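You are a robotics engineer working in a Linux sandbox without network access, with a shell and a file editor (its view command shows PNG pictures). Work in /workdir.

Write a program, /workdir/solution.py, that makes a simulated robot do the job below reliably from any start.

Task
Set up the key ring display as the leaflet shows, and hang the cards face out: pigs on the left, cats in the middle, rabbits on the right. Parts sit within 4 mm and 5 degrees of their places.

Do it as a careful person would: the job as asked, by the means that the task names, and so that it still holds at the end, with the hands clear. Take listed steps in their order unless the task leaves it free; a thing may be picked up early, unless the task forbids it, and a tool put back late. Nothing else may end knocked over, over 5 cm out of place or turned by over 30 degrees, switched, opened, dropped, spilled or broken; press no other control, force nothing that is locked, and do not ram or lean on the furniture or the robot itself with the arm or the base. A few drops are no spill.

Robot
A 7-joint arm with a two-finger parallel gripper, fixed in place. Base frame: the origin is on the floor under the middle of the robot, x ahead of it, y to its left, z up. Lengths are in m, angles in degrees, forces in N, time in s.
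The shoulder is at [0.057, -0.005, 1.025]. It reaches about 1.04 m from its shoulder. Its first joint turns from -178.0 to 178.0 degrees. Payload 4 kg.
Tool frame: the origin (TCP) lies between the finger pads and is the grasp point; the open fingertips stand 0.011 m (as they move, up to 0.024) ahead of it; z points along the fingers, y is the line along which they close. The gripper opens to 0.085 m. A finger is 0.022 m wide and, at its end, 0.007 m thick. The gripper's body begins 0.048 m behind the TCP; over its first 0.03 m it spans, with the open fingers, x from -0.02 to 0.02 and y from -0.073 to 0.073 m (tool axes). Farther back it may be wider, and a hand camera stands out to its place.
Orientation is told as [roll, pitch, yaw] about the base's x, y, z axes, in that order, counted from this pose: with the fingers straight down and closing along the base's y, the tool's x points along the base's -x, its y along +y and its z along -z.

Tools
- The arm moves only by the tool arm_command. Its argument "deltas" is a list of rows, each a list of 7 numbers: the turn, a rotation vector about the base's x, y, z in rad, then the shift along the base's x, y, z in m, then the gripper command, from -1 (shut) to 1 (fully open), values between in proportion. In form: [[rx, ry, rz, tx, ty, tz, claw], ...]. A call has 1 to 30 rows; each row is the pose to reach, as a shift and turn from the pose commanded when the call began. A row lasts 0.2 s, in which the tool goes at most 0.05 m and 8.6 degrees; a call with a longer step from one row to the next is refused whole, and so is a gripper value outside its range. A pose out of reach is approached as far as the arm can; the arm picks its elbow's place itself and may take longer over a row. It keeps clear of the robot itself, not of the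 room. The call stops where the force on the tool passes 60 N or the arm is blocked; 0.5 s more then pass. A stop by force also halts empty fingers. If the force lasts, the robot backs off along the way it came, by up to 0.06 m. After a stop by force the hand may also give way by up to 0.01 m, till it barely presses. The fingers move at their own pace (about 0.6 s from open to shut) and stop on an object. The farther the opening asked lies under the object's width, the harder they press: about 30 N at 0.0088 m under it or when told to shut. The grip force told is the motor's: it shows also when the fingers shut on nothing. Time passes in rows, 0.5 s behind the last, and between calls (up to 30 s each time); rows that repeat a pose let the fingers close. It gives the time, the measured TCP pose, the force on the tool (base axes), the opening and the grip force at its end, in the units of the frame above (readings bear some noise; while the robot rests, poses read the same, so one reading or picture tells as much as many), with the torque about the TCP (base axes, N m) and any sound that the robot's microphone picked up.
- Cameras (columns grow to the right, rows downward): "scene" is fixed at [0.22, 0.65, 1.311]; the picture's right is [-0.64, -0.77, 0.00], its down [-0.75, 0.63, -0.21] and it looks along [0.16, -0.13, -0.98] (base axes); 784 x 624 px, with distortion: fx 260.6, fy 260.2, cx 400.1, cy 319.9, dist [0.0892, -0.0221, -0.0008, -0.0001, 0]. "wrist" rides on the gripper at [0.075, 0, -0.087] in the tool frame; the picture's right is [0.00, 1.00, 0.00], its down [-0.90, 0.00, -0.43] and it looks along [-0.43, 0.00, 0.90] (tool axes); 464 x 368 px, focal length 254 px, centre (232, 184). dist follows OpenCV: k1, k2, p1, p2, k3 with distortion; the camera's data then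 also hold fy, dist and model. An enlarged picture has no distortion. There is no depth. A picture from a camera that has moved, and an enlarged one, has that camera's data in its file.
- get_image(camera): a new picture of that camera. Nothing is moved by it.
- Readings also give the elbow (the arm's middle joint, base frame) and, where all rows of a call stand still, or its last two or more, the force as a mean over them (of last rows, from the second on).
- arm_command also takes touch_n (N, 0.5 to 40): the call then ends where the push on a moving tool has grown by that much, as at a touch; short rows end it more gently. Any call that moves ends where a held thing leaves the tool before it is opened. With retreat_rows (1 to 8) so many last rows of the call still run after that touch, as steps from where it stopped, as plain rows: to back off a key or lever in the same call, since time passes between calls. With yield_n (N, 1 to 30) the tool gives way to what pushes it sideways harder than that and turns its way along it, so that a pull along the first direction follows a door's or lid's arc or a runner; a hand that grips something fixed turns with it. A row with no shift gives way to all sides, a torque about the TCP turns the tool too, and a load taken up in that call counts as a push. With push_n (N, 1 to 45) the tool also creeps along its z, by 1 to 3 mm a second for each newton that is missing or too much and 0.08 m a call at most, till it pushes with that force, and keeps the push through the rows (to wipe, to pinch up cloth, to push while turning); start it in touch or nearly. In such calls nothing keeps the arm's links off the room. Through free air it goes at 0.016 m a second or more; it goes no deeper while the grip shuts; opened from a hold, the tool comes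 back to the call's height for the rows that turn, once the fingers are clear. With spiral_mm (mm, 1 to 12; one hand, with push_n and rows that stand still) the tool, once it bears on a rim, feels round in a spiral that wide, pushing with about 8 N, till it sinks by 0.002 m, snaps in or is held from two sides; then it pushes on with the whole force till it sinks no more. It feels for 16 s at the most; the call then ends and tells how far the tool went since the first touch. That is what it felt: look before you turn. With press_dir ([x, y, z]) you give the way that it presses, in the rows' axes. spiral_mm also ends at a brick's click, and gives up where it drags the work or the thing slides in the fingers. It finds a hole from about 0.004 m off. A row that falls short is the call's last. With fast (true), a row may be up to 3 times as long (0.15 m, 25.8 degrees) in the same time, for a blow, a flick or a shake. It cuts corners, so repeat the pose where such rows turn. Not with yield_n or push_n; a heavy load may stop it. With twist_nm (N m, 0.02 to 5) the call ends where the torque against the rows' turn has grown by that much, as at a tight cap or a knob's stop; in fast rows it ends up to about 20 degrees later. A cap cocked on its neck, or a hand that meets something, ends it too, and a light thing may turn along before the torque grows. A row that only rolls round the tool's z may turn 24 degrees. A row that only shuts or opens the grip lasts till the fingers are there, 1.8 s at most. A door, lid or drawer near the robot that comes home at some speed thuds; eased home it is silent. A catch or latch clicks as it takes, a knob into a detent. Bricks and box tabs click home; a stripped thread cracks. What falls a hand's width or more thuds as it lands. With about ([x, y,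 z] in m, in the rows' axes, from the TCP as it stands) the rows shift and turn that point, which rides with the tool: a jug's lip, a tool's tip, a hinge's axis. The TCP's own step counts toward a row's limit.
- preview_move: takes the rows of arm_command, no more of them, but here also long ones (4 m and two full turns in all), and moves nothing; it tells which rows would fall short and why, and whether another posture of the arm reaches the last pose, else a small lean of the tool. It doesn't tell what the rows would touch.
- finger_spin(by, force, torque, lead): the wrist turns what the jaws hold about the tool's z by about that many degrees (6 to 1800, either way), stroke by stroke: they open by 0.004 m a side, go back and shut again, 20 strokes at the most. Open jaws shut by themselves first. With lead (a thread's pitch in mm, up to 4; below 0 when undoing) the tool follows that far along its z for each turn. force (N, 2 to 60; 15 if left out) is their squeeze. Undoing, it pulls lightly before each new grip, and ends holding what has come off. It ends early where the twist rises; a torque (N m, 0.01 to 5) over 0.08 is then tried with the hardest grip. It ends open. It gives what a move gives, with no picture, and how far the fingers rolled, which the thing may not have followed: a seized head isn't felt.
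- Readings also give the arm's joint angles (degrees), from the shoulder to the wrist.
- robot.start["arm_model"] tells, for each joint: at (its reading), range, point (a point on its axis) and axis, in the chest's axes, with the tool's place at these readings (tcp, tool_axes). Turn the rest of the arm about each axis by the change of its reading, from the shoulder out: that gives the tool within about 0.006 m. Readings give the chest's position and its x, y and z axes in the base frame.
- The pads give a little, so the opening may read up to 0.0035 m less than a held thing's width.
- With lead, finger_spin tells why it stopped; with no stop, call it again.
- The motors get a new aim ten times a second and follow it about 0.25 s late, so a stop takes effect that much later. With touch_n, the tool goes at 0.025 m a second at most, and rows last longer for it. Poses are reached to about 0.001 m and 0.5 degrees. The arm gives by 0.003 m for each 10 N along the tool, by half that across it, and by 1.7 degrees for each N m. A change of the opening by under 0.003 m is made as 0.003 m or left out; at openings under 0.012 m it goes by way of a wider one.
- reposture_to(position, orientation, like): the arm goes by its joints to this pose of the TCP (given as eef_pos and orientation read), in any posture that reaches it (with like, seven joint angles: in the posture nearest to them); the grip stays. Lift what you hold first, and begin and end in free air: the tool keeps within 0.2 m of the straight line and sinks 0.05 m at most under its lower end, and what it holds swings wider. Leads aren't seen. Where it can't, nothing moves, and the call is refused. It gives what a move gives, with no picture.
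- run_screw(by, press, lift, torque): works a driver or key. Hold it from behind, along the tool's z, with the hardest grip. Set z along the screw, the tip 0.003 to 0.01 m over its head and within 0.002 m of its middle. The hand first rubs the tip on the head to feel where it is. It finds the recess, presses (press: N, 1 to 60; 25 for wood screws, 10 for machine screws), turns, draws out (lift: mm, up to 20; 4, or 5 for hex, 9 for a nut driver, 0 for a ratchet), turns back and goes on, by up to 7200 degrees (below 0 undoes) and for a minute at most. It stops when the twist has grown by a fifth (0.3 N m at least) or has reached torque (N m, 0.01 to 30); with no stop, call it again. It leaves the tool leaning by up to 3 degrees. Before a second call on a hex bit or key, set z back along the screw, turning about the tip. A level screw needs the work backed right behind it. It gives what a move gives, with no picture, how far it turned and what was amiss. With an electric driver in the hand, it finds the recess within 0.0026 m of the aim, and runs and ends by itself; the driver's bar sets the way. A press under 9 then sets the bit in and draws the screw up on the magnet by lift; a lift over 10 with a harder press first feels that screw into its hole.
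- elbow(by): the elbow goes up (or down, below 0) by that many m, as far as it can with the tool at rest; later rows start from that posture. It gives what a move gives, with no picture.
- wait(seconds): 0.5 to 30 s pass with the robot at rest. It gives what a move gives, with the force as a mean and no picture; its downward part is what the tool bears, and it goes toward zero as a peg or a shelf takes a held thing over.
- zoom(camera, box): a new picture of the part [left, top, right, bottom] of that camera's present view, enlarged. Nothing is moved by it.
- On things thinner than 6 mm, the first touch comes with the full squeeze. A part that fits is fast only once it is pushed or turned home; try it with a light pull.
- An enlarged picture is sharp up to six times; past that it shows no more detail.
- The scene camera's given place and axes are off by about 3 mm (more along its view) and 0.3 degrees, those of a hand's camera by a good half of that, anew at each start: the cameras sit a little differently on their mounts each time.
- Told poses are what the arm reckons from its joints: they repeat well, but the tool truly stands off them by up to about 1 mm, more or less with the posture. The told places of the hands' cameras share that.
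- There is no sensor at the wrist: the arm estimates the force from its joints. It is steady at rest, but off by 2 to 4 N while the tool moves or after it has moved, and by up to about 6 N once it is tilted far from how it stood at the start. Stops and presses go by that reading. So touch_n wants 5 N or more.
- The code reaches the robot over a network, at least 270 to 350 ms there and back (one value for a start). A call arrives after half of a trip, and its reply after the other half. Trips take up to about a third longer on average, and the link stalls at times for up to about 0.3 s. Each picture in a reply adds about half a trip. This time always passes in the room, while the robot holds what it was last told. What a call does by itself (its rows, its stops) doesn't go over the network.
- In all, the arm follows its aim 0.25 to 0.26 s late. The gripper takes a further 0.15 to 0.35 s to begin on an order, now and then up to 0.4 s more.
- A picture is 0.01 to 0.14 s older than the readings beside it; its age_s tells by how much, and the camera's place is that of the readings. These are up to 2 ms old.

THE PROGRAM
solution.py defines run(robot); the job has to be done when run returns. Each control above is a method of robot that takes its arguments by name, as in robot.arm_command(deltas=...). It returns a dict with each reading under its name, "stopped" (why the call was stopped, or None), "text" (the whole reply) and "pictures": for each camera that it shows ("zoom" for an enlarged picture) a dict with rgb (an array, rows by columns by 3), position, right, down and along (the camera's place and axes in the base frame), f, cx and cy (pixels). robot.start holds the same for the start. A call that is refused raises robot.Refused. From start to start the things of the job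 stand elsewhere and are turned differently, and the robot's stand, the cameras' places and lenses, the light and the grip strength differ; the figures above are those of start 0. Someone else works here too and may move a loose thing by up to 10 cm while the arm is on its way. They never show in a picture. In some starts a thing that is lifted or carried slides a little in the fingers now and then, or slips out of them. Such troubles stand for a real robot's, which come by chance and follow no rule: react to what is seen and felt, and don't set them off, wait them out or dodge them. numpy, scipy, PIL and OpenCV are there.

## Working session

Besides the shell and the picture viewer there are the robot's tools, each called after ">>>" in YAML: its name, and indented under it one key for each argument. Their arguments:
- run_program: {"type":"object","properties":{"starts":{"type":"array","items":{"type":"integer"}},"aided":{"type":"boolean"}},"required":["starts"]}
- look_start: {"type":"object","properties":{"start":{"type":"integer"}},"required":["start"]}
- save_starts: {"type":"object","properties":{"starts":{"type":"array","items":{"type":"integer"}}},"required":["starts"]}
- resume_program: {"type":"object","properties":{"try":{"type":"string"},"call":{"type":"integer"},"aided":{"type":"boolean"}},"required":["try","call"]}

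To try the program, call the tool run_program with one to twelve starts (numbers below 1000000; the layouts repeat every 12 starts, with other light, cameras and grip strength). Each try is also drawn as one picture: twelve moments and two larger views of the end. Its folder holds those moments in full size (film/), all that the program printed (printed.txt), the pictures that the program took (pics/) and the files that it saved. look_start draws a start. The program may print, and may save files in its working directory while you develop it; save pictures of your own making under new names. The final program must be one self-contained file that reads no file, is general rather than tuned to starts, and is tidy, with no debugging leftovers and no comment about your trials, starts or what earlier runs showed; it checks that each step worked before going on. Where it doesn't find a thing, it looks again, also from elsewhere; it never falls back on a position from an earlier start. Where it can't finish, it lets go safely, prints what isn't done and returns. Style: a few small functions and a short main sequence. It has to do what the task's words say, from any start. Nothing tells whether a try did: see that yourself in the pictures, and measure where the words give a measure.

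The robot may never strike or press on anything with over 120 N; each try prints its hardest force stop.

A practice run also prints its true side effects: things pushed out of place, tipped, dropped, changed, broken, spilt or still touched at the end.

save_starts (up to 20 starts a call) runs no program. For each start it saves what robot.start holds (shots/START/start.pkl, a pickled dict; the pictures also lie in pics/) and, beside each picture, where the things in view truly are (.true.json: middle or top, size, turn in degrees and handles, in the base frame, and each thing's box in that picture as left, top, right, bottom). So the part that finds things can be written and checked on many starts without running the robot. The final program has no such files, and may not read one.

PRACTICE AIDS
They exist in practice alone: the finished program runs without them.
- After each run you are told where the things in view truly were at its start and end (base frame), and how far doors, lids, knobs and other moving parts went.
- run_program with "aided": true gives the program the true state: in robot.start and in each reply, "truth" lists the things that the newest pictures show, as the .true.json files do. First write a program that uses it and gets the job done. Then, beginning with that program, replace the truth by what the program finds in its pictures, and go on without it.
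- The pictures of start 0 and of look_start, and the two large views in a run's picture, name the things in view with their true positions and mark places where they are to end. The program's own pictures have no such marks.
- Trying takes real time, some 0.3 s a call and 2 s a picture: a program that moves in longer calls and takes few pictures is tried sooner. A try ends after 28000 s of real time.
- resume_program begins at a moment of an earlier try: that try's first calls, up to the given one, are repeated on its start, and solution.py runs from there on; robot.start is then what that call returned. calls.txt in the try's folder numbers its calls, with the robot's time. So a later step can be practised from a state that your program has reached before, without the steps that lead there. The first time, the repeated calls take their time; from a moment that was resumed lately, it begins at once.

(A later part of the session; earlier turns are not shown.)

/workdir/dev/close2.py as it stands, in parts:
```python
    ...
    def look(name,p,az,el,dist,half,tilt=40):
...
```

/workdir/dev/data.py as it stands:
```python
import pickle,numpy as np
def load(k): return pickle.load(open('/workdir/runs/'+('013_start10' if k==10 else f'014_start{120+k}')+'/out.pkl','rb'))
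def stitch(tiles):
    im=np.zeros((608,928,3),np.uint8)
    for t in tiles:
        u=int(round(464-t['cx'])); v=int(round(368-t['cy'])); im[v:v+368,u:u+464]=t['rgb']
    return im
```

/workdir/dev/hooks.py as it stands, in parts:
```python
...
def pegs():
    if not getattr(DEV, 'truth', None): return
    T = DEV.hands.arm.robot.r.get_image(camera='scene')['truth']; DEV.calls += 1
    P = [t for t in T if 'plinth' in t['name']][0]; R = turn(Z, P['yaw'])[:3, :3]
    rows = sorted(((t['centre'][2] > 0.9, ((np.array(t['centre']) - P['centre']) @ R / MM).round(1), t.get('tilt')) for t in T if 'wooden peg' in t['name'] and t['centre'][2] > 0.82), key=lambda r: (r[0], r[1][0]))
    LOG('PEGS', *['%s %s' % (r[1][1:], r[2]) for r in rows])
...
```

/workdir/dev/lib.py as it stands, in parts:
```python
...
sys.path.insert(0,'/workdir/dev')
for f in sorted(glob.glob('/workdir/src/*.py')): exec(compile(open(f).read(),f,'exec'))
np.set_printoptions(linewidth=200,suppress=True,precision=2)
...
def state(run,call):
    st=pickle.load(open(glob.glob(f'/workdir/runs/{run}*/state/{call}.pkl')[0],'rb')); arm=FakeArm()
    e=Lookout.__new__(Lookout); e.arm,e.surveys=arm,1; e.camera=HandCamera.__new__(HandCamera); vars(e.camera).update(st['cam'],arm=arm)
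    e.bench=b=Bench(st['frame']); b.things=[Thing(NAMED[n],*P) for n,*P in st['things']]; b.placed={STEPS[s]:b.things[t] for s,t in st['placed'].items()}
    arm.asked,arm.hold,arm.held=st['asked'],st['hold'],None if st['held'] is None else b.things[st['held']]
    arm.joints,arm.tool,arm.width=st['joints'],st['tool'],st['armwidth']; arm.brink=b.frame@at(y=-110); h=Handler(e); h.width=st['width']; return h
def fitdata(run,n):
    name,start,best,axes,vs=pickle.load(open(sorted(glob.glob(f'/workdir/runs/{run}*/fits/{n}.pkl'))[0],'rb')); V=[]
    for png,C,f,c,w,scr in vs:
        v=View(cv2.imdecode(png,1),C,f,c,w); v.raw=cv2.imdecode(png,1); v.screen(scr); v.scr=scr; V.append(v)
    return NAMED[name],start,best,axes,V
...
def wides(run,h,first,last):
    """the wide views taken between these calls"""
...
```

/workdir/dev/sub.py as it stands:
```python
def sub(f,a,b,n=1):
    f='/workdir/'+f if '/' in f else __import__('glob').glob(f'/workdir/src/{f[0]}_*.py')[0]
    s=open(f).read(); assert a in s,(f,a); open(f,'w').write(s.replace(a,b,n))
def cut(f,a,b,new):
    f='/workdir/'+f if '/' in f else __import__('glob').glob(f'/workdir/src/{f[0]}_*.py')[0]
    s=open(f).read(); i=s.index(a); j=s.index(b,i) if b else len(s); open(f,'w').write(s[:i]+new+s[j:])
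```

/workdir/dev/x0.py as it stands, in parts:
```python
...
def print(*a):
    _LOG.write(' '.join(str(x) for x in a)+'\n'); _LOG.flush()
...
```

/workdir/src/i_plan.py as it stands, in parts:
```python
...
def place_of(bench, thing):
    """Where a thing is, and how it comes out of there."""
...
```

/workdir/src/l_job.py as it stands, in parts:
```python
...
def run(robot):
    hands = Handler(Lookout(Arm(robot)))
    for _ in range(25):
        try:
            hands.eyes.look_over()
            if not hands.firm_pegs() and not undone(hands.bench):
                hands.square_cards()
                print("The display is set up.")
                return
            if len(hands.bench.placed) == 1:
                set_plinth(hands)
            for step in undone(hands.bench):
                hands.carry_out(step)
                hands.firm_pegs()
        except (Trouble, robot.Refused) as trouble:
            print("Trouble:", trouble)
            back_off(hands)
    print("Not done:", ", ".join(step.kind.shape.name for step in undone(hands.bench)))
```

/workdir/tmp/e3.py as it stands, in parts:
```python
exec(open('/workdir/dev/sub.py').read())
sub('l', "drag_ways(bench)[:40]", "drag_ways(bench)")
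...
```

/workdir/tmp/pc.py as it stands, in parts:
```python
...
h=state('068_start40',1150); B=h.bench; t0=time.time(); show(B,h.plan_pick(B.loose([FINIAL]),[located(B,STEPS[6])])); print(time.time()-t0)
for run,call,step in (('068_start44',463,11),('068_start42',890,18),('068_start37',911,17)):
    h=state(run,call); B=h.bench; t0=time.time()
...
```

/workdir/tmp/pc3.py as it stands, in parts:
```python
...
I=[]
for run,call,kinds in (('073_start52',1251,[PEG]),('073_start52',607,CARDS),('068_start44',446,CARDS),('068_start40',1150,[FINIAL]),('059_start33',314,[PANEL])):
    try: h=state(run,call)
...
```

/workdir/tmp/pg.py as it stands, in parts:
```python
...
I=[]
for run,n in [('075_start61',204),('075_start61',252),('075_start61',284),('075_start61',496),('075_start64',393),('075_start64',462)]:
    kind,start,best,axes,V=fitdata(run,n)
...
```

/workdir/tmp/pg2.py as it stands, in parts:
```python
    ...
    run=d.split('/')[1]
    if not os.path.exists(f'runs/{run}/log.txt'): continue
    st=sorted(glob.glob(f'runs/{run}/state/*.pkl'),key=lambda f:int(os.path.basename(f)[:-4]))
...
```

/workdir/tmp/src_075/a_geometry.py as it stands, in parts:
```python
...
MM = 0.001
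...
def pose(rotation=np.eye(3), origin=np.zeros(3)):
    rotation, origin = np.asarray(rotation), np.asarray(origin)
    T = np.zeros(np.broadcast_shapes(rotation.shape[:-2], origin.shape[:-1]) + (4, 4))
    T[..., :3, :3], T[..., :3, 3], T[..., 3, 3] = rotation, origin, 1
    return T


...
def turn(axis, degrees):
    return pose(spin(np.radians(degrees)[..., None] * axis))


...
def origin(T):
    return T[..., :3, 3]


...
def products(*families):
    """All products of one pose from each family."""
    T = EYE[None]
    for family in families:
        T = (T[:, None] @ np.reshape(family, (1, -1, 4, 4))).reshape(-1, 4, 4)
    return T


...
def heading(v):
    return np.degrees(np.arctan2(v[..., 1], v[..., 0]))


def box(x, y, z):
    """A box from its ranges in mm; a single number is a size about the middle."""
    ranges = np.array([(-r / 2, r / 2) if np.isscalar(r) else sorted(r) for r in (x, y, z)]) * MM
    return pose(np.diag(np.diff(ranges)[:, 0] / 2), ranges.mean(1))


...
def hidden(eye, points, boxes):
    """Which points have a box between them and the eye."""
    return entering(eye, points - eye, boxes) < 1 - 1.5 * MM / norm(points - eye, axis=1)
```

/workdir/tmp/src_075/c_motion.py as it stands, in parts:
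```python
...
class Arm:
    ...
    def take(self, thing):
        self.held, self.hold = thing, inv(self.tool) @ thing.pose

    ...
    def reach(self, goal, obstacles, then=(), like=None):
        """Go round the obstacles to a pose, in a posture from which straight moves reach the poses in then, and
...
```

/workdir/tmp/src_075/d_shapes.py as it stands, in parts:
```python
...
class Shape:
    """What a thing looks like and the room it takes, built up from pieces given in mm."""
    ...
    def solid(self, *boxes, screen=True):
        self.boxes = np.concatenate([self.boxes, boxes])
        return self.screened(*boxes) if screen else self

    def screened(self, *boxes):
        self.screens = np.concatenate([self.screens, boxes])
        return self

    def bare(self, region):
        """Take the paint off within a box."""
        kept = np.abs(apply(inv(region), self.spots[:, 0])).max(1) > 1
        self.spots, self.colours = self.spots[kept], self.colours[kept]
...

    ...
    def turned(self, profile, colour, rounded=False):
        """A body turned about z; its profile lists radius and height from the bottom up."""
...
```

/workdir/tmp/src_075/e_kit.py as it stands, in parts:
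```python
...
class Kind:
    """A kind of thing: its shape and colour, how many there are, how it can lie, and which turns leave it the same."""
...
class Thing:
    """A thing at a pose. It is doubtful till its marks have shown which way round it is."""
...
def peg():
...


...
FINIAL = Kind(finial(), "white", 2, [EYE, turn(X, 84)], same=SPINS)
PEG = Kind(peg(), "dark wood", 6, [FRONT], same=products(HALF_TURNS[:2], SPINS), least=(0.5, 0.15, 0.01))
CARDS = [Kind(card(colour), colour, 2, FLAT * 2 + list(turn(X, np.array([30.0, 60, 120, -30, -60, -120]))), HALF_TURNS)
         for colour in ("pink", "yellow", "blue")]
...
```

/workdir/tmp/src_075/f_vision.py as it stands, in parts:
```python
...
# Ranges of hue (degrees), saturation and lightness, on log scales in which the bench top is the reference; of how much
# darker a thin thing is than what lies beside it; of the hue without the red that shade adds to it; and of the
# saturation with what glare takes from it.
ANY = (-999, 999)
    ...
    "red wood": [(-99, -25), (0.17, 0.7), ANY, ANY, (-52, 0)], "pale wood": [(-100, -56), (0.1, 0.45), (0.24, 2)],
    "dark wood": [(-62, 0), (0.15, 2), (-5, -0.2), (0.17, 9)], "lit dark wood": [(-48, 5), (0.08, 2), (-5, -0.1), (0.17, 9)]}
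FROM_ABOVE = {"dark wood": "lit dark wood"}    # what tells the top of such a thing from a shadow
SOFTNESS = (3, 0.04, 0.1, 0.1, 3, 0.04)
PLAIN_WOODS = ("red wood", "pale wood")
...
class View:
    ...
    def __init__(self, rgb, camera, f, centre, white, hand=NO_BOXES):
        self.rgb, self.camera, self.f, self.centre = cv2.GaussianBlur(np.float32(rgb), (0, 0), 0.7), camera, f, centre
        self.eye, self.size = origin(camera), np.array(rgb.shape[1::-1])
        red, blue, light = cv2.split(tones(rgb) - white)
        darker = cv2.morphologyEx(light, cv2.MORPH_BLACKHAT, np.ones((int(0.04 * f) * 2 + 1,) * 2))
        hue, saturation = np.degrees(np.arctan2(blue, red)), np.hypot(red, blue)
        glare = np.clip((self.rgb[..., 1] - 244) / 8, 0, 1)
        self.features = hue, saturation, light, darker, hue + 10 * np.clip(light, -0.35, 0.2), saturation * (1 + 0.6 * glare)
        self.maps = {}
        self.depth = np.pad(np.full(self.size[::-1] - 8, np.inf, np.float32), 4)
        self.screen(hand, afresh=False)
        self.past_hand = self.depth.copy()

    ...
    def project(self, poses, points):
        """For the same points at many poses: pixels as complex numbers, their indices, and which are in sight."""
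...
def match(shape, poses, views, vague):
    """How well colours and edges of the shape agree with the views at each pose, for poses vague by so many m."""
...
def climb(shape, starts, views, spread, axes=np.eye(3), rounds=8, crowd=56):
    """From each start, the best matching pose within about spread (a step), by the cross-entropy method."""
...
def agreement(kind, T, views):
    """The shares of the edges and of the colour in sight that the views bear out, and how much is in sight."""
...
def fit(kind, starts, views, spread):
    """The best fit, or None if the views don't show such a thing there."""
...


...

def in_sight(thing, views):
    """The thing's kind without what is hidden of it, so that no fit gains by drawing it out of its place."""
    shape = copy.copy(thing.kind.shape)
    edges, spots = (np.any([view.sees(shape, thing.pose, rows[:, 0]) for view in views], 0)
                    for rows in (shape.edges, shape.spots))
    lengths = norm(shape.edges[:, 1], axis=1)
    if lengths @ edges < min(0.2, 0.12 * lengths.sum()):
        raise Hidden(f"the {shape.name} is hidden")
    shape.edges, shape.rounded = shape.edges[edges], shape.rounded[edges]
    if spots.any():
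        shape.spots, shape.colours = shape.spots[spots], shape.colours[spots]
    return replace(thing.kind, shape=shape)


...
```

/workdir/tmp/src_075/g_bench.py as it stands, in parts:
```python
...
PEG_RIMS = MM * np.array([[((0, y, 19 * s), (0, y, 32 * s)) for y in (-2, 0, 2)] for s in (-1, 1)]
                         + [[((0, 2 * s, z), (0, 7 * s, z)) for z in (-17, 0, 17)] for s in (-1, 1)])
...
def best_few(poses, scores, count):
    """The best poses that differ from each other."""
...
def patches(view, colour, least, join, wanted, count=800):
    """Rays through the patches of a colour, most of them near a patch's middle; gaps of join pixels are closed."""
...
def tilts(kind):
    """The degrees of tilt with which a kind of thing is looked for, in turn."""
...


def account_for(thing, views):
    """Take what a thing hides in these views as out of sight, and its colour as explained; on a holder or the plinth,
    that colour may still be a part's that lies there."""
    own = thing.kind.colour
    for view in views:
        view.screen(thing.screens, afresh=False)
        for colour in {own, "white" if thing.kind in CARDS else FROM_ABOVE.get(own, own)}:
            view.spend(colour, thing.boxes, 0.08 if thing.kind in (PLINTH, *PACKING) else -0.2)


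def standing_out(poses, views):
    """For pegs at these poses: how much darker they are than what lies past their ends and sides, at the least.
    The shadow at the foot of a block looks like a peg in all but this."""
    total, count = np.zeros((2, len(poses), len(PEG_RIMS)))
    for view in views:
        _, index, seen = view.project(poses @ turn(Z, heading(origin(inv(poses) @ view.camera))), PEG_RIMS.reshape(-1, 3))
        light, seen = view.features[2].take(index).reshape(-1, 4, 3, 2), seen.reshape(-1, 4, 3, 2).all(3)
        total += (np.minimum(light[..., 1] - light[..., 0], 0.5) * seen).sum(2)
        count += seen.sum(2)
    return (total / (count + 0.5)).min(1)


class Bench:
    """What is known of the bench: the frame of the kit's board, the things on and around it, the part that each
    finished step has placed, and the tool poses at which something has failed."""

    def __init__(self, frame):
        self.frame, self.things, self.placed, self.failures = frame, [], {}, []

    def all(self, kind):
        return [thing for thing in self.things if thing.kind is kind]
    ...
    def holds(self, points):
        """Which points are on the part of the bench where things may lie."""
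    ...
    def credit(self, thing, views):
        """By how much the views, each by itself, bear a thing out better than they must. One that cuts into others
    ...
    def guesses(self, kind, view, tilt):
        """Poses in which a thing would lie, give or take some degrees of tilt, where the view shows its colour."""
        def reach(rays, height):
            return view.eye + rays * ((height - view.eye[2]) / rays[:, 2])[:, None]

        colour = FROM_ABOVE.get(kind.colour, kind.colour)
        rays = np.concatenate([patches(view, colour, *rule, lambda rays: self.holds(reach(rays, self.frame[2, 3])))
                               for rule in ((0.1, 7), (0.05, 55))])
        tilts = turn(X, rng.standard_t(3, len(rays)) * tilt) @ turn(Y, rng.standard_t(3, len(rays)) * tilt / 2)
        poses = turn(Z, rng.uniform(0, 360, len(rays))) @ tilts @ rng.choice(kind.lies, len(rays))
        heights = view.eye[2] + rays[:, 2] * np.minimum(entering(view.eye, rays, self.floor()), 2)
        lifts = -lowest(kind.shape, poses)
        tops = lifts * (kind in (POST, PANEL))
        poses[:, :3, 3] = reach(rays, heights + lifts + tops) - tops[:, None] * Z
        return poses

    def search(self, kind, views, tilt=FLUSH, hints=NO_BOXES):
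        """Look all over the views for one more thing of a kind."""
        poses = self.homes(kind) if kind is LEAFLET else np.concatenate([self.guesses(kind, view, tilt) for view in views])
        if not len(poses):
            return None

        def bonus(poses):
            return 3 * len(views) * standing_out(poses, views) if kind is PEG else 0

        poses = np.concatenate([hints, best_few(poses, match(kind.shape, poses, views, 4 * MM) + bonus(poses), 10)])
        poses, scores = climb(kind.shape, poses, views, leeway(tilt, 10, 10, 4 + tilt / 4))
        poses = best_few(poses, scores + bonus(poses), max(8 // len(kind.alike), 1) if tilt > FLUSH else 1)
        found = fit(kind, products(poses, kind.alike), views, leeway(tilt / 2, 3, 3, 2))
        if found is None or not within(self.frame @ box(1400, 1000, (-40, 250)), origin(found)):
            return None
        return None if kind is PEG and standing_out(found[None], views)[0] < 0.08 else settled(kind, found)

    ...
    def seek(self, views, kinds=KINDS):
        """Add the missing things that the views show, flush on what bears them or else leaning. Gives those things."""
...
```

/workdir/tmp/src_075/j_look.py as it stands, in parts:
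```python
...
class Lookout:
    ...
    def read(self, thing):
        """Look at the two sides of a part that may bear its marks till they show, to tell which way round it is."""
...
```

```bash
cd /workdir && export OMP_NUM_THREADS=1 OPENBLAS_NUM_THREADS=1 && cp -r src tmp/src_075b && cat > tmp/e.py <<'E'
exec(open('/workdir/dev/sub.py').read())
sub('f','''# darker a thin thing is than what lies beside it; of the hue without the red that shade adds to it; and of the
# saturation with what glare takes from it.''','''# darker a thin thing is than what lies beside it; of the hue without the red that shade adds to it; of the
# saturation with what glare takes from it; and of being darker again, where a lit crest is let pass.''')
sub('f','''(0.17, 9)], "lit dark wood": [(-48, 5), (0.08, 2), (-5, -0.1), (0.17, 9)]}
FROM_ABOVE = {"dark wood": "lit dark wood"}    # what tells the top of such a thing from a shadow
SOFTNESS = (3, 0.04, 0.1, 0.1, 3, 0.04)''','''(0.17, 9)],
    "lit dark wood": [(-48, -5), (0.08, 2), (-5, -0.05), ANY, ANY, ANY, (0.17, 9)]}
SOFTNESS = (3, 0.04, 0.1, 0.1, 3, 0.04, 0.1)''')
sub('f','''        self.features = hue, saturation, light, darker, hue + 10 * np.clip(light, -0.35, 0.2), saturation * (1 + 0.6 * glare)
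''','''        self.features = (hue, saturation, light, darker, hue + 10 * np.clip(light, -0.35, 0.2),
                         saturation * (1 + 0.6 * glare), np.maximum(darker, 0.172))
''')
sub('f','''    shape = copy.copy(thing.kind.shape)
''','''    kind = lying(thing.kind) if abs(thing.pose[2, 2]) < 0.7 else thing.kind
    shape = copy.copy(kind.shape)
''')
sub('f','''    return replace(thing.kind, shape=shape)''','''    return replace(kind, shape=shape)''')
sub('f','''def in_sight(''','''def lying(kind):
    """The kind as it shows when it lies. The shadow beside a peg is as dark as the peg, but not as red as its top."""
    return LYING_PEG if kind is PEG else kind


def in_sight(''')
sub('e','''PEG = Kind(peg(), "dark wood", 6,''','''PEG = Kind(peg("dark wood"), "dark wood", 6,''')
sub('e','''CARDS = [Kind(''','''LYING_PEG = replace(PEG, shape=peg("lit dark wood"), colour="lit dark wood")
CARDS = [Kind(''')
sub('g','''else FROM_ABOVE.get(own, own)}''','''else lying(thing.kind).colour}''')
sub('g','''        colour = FROM_ABOVE.get(kind.colour, kind.colour)
        rays = np.concatenate([patches(view, colour, *rule, lambda rays: self.holds(reach(rays, self.frame[2, 3])))''','''        rays = np.concatenate([patches(view, lying(kind).colour, *rule, lambda rays: self.holds(reach(rays, self.frame[2, 3])))''')
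cut('g','def standing_out','class Bench','''def standing_out(poses, views):
    """For pegs at these poses: how much darker or redder they are than what lies past their ends and sides, at the
    least; one of the four may be hidden. The shadow at the foot of a block looks like a peg in all but this."""
    total, count = np.zeros((2, len(poses), len(PEG_RIMS)))
    for view in views:
        _, index, seen = view.project(poses @ turn(Z, heading(origin(inv(poses) @ view.camera))), PEG_RIMS.reshape(-1, 3))
        tone = view.features[2].take(index) - 0.02 * np.clip(view.features[0].take(index), -60, -20)
        tone, seen = tone.reshape(-1, 4, 3, 2), seen.reshape(-1, 4, 3, 2).all(3)
        total += (np.minimum(tone[..., 1] - tone[..., 0], 0.5) * seen).sum(2)
        count += seen.sum(2)
    return (total / (count + 0.5) + 0.2 * (count == 0) * (np.count_nonzero(count, 1) == 3)[:, None]).min(1)


''')
sub('g','''        poses = np.concatenate([hints, best_few(poses, match(kind.shape, poses, views, 4 * MM) + bonus(poses), 10)])
        poses, scores = climb(kind.shape, poses,''','''        look = lying(kind)
        poses = np.concatenate([hints, best_few(poses, match(look.shape, poses, views, 4 * MM) + bonus(poses), 10)])
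        poses, scores = climb(look.shape, poses,''')
sub('g','''found = fit(kind, products(''','''found = fit(look, products(''')
E
python tmp/e.py; grep -n "def peg" -A6 src/e_kit.py; grep -rn "FROM_ABOVE" src
```

```text
82:def peg():
83-    profile = [(0, -25), (2.7, -25), (3.94, -23), (3.94, 23), (2.7, 25), (0, 25)]
84-    return Shape("peg", 4).turned(profile, "dark wood").bare(box(9, 9, (24, 26))).solid(box(7.6, 7.6, 50), screen=False).screened(box(5, 5, 48))
85-
86-
87-def card(colour):
88-    shape = Shape(colour + " card", 4).block(box(46, 2.3, 76), colour, 5).solid(box(20, (-13, -1), (-22, -2)))
```

```bash
cd /workdir && export OMP_NUM_THREADS=1 OPENBLAS_NUM_THREADS=1 && cat > tmp/e.py <<'E'
exec(open('/workdir/dev/sub.py').read())
sub('e','def peg():','def peg(colour):')
sub('e','''    return Shape("peg", 4).turned(profile, "dark wood").bare(box(9, 9, (24, 26))).solid(box(7.6, 7.6, 50), screen=False).screened(box(5, 5, 48))''',
'''    shape = Shape("peg", 4).turned(profile, colour).bare(box(9, 9, (24, 26)))
    return shape.solid(box(7.6, 7.6, 50), screen=False).screened(box(5, 5, 48))''')
E
python tmp/e.py; cat > tmp/pg6.py <<'E'
exec(open('/workdir/dev/lib.py').read())
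D=pickle.load(open('tmp/pegs.pkl','rb'))
for i,r in enumerate(D):
    if 2<=i<=34 or r['nv']<2 or i%2!=int(sys.argv[1]): continue
    kind,start,best,axes,V=fitdata(r['run'],r['n']); real=norm(r['err'])<14
    st=max([int(f.split('/')[-1][:-4]) for f in glob.glob(f"runs/{r['run']}/state/*.pkl") if int(f.split('/')[-1][:-4])<=r['call']])
    B=state(r['run'],st).bench; B.things=[t for t in B.things if not(t.kind is PEG and norm(origin(t.pose)-origin(best))<0.015)]
    for o in B.things: account_for(o,V)
    P=origin(best)-r['F'][:3,:3]@r['err']*MM*real; out=[]
    for tilt in tilts(PEG):
        b=B.search(PEG,V,tilt,best[None])
        if b is None: out.append('None'); continue
        e=(origin(b)-P)/MM; ax=b[:3,2]; sh=agreement(LYING_PEG,b,V)
        out.append('lat %4.1f al %4.1f up %4.1f e%.2f c%.2f cr%5.2f so %5.2f'%(abs(e@np.cross(ax,Z)),abs(e@ax),e[2],sh[0],sh[1],B.credit(Thing(PEG,b),V),standing_out(b[None],V)[0]))
    print(i,'REAL' if real else 'phan',' | '.join(out),flush=True)
E
(python tmp/pg6.py 0 > tmp/o0 & python tmp/pg6.py 1 > tmp/o1; wait); sort -n tmp/o0 tmp/o1
```

```text
1 REAL lat  1.1 al  0.5 up -1.2 e0.84 c0.87 cr 0.27 so  0.46 | lat  1.1 al  0.4 up -1.0 e0.84 c0.86 cr 0.27 so  0.46
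35 REAL lat  0.0 al  1.5 up -0.5 e0.84 c0.94 cr 0.29 so  0.46 | lat  0.0 al  1.5 up -0.5 e0.84 c0.93 cr 0.29 so  0.46
39 REAL lat  0.1 al  0.9 up -0.4 e0.89 c0.88 cr 0.31 so  0.45 | lat  0.1 al  1.1 up -0.6 e0.89 c0.88 cr 0.31 so  0.45
41 REAL lat  0.4 al  0.1 up -0.6 e0.69 c0.80 cr 0.16 so  0.33 | lat  0.0 al  0.3 up -0.1 e0.78 c0.84 cr 0.22 so  0.33
44 REAL lat  1.1 al  0.0 up  0.6 e0.76 c0.96 cr 0.20 so  0.37 | lat  1.1 al  0.1 up  0.5 e0.77 c0.94 cr 0.20 so  0.37
45 REAL lat  1.1 al 19.8 up -3.5 e0.62 c0.89 cr 0.04 so  0.25 | lat  1.4 al 20.9 up -3.0 e0.58 c0.91 cr 0.02 so  0.22
48 REAL lat  2.3 al  2.2 up  3.6 e0.59 c0.84 cr 0.06 so  0.28 | lat  0.0 al  1.3 up -1.0 e0.71 c0.98 cr 0.13 so  0.31
51 phan None | None
53 phan lat  6.5 al  4.5 up  1.9 e0.52 c0.94 cr-0.28 so  0.20 | None
54 REAL lat  0.6 al  3.7 up  0.2 e0.70 c0.92 cr 0.14 so  0.25 | lat  0.9 al  3.2 up  0.3 e0.67 c0.93 cr 0.18 so  0.30
55 phan None | None
56 REAL lat  0.8 al  0.1 up -0.0 e0.86 c0.83 cr 0.28 so  0.46 | lat  0.8 al  0.1 up -0.0 e0.86 c0.78 cr 0.28 so  0.46
60 REAL lat  0.9 al  1.3 up -1.6 e0.84 c0.83 cr 0.30 so  0.46 | lat  1.0 al  0.7 up  0.5 e0.88 c0.79 cr 0.31 so  0.46
61 REAL lat  3.0 al  0.9 up  1.9 e0.81 c1.00 cr 0.24 so  0.15 | lat  3.0 al  0.8 up  1.9 e0.79 c1.00 cr 0.25 so  0.22
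62 REAL lat  1.8 al  0.5 up  0.7 e0.85 c0.97 cr 0.27 so  0.26 | lat  1.8 al  0.1 up  0.2 e0.76 c1.00 cr 0.25 so  0.23
65 REAL lat  0.8 al  0.3 up -0.1 e0.83 c0.93 cr 0.26 so  0.30 | lat  0.8 al  0.3 up -0.1 e0.83 c0.92 cr 0.26 so  0.28
68 REAL lat  2.5 al  0.5 up  0.0 e0.65 c0.86 cr 0.08 so  0.37 | lat  1.6 al  0.5 up  0.1 e0.80 c0.89 cr 0.23 so  0.31
69 REAL lat  0.4 al  0.5 up -0.3 e0.81 c0.99 cr 0.24 so  0.34 | lat  0.4 al  0.5 up -0.3 e0.81 c0.96 cr 0.24 so  0.35
72 REAL lat  0.6 al  0.1 up -1.7 e0.76 c0.87 cr 0.23 so  0.30 | lat  0.5 al  0.3 up -1.5 e0.78 c0.97 cr 0.24 so  0.29
75 REAL lat  1.2 al  1.0 up  0.2 e0.84 c0.76 cr 0.28 so  0.46 | lat  1.2 al  1.0 up  0.2 e0.85 c0.72 cr 0.27 so  0.46
80 REAL lat  0.7 al  0.8 up -0.4 e0.89 c0.76 cr 0.31 so  0.46 | lat  0.7 al  1.3 up  0.1 e0.88 c0.82 cr 0.31 so  0.46
81 REAL lat  0.4 al  0.3 up -0.2 e0.76 c0.87 cr 0.19 so  0.25 | lat  1.3 al  0.8 up -2.1 e0.69 c0.83 cr 0.12 so  0.26
84 REAL lat  0.3 al  0.0 up  0.3 e0.81 c0.97 cr 0.22 so  0.39 | lat  0.4 al  0.0 up  0.3 e0.81 c0.97 cr 0.22 so  0.39
87 REAL lat  0.1 al  0.8 up -0.4 e0.84 c0.75 cr 0.27 so  0.41 | lat  0.1 al  0.9 up -0.4 e0.85 c0.81 cr 0.27 so  0.41
90 REAL lat  0.1 al  1.2 up  2.3 e0.50 c0.96 cr-0.03 so  0.28 | lat  0.5 al  0.5 up  1.0 e0.60 c0.95 cr 0.10 so  0.20
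91 REAL lat  0.5 al  0.4 up  0.3 e0.79 c0.98 cr 0.22 so  0.38 | lat  0.5 al  0.4 up  0.2 e0.80 c0.98 cr 0.23 so  0.37
94 REAL lat  0.1 al  0.5 up -0.7 e0.80 c0.94 cr 0.25 so  0.20 | lat  0.1 al  0.5 up -0.7 e0.81 c0.97 cr 0.25 so  0.20
95 phan None | None
96 phan None | None
99 REAL lat  0.8 al  1.5 up -1.9 e0.83 c0.94 cr 0.26 so  0.35 | lat  0.4 al  7.8 up -19.4 e0.63 c0.98 cr-0.94 so  0.20
100 REAL lat  0.2 al  0.6 up -0.1 e0.81 c0.95 cr 0.25 so  0.20 | lat  0.2 al  0.7 up -0.1 e0.82 c0.94 cr 0.25 so  0.20
101 REAL lat  1.1 al  0.7 up -3.0 e0.73 c0.71 cr 0.16 so  0.32 | lat  1.0 al  0.8 up -2.8 e0.73 c0.74 cr 0.16 so  0.31
102 phan None | None
103 phan None | None
104 REAL lat  0.4 al  0.4 up -0.2 e0.78 c0.89 cr 0.22 so  0.32 | lat  0.2 al  0.4 up -1.5 e0.70 c0.88 cr 0.13 so  0.34
105 phan None | None
106 REAL lat  0.0 al  0.8 up -2.5 e0.70 c0.90 cr 0.17 so  0.32 | lat  0.1 al  0.1 up -1.5 e0.70 c0.91 cr 0.14 so  0.30
107 REAL lat  0.2 al  0.4 up -0.6 e0.78 c0.90 cr 0.21 so  0.30 | lat  0.1 al  0.5 up -0.6 e0.79 c0.89 cr 0.22 so  0.30
111 REAL lat  0.6 al  1.6 up  0.1 e0.75 c0.88 cr 0.17 so  0.20 | lat  0.9 al  1.0 up  1.5 e0.73 c0.85 cr 0.12 so  0.20
112 phan None | lat 34.8 al 50.4 up 20.9 e0.55 c0.64 cr-0.48 so  0.20
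```

```bash
cd /workdir && export OMP_NUM_THREADS=1 OPENBLAS_NUM_THREADS=1 && cat > tmp/pg7.py <<'E'
import sys
exec(open('/workdir/dev/lib.py').read().replace("/workdir/src/",sys.argv[1]))
import re
D=pickle.load(open('tmp/pegs.pkl','rb')); tot=[0,0,0]
for run in ['075_start61','075_start64','073_start52','068_start37','075_start57','066_start25']:
    true=[(r['call'],origin(r['L'])/MM-r['err']) for r in D if r['run']==run and norm(r['err'])<14]
    L=open(f'runs/{run}/log.txt').read().splitlines(); a=[int(l.split()[0]) for l in L if l.endswith(' look_over')]; b=[int(l.split()[0]) for l in L if ' missing [' in l]
    n=0
    for a0 in a:
        b0=min([x for x in b if x>a0],default=None)
        if b0 is None or not any(c>a0 for c,p in true) and run not in('075_start61','075_start64') or a0<20: continue
        n+=1
        if n>7: break
        h=state(run,b0); B=h.bench; V=wides(run,h,a0,a0+26)[:4]
        if not V: continue
        B.things=[t for t in B.things if not(t.kind is PEG and not place_of(B,t).mouths)]
        if len(B.all(PEG))==6: continue
        k=6-len(B.all(PEG))
        for o in B.things: account_for(o,V)
        out=[]
        for t in B.seek(V,[PEG]):
            p=origin(inv(B.frame)@t.pose)/MM; d=min(norm(p-q) for c,q in true); out.append('%s %s'%(p.round(),'ok%.0f'%d if d<12 else 'PHANTOM')); tot[1 if d<12 else 2]+=1
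        tot[0]+=k; print(run,a0,len(V),'missing',k,*out,flush=True)
print(tot)
E
(python tmp/pg7.py /workdir/tmp/src_075b/ > tmp/o0 2>&1 & python tmp/pg7.py /workdir/src/ > tmp/o1 2>&1; wait); cat tmp/o0; echo; cat tmp/o1
```

```text
075_start61 420 4 missing 1 [  1. -80.   5.] ok1
075_start61 554 4 missing 2 [  1. -79.   4.] ok1 [ 206. -111.   25.] ok0
075_start61 645 4 missing 2 [  1. -80.   5.] ok0 [ 156. -116.    5.] ok1
075_start61 864 4 missing 2 [  2. -80.   4.] ok1
075_start61 1240 4 missing 1
075_start61 1336 3 missing 1
075_start61 1431 4 missing 1
075_start64 888 4 missing 1 [  91. -212.   -7.] PHANTOM
075_start64 1044 4 missing 1 [175. -81.   4.] ok1
075_start64 1152 4 missing 1 [175. -82.   6.] ok1
075_start64 1252 4 missing 1
075_start64 1330 4 missing 1 [101.  44.  48.] PHANTOM
073_start52 953 4 missing 1 [223. -98.  23.] ok3
073_start52 1098 4 missing 1 [31. 14. 31.] ok4
073_start52 1162 4 missing 1 [30. 13. 31.] ok3
073_start52 1276 3 missing 1 [36. 11. 31.] ok4
068_start37 1466 4 missing 2 [ -1. -11.  54.] PHANTOM [-64. -10.  54.] PHANTOM
068_start37 1610 4 missing 2 [183. -37.   6.] ok4 [97. 31. 37.] ok4
075_start57 777 4 missing 1 [328. -90.  26.] ok2
066_start25 669 4 missing 1 [ 147. -101.    3.] ok2
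[25, 16, 4]

075_start61 420 4 missing 1 [  1. -80.   4.] ok1
075_start61 554 4 missing 2 [  1. -79.   4.] ok1 [ 205. -111.   25.] ok1
075_start61 645 4 missing 2 [  1. -79.   5.] ok0 [ 156. -116.    6.] ok1
075_start61 864 4 missing 2 [  1. -79.   4.] ok1 [ 157. -116.    6.] ok1
075_start61 1240 4 missing 1 [ 156. -116.    5.] ok1
075_start61 1336 3 missing 1 [ 157. -116.    6.] ok1
075_start61 1431 4 missing 1 [ 156. -116.    6.] ok1
075_start64 888 4 missing 1 [175. -82.   5.] ok1
075_start64 1044 4 missing 1 [175. -82.   4.] ok1
075_start64 1152 4 missing 1 [175. -82.   6.] ok1
075_start64 1252 4 missing 1 [175. -81.   5.] ok1
075_start64 1330 4 missing 1 [173. -79.   3.] ok2
073_start52 953 4 missing 1 [223. -98.  22.] ok3
073_start52 1098 4 missing 1 [30. 13. 31.] ok4
073_start52 1162 4 missing 1 [32. 15. 32.] ok4
073_start52 1276 3 missing 1 [36. 11. 31.] ok4
068_start37 1466 4 missing 2 [-64. -10.  54.] PHANTOM [ -1. -11.  54.] PHANTOM
068_start37 1610 4 missing 2 [97. 33. 34.] ok2 [181. -37.   5.] ok3
075_start57 777 4 missing 1 [328. -89.  26.] ok2
066_start25 669 4 missing 1 [ 148. -101.    5.] ok1
[25, 23, 2]
```

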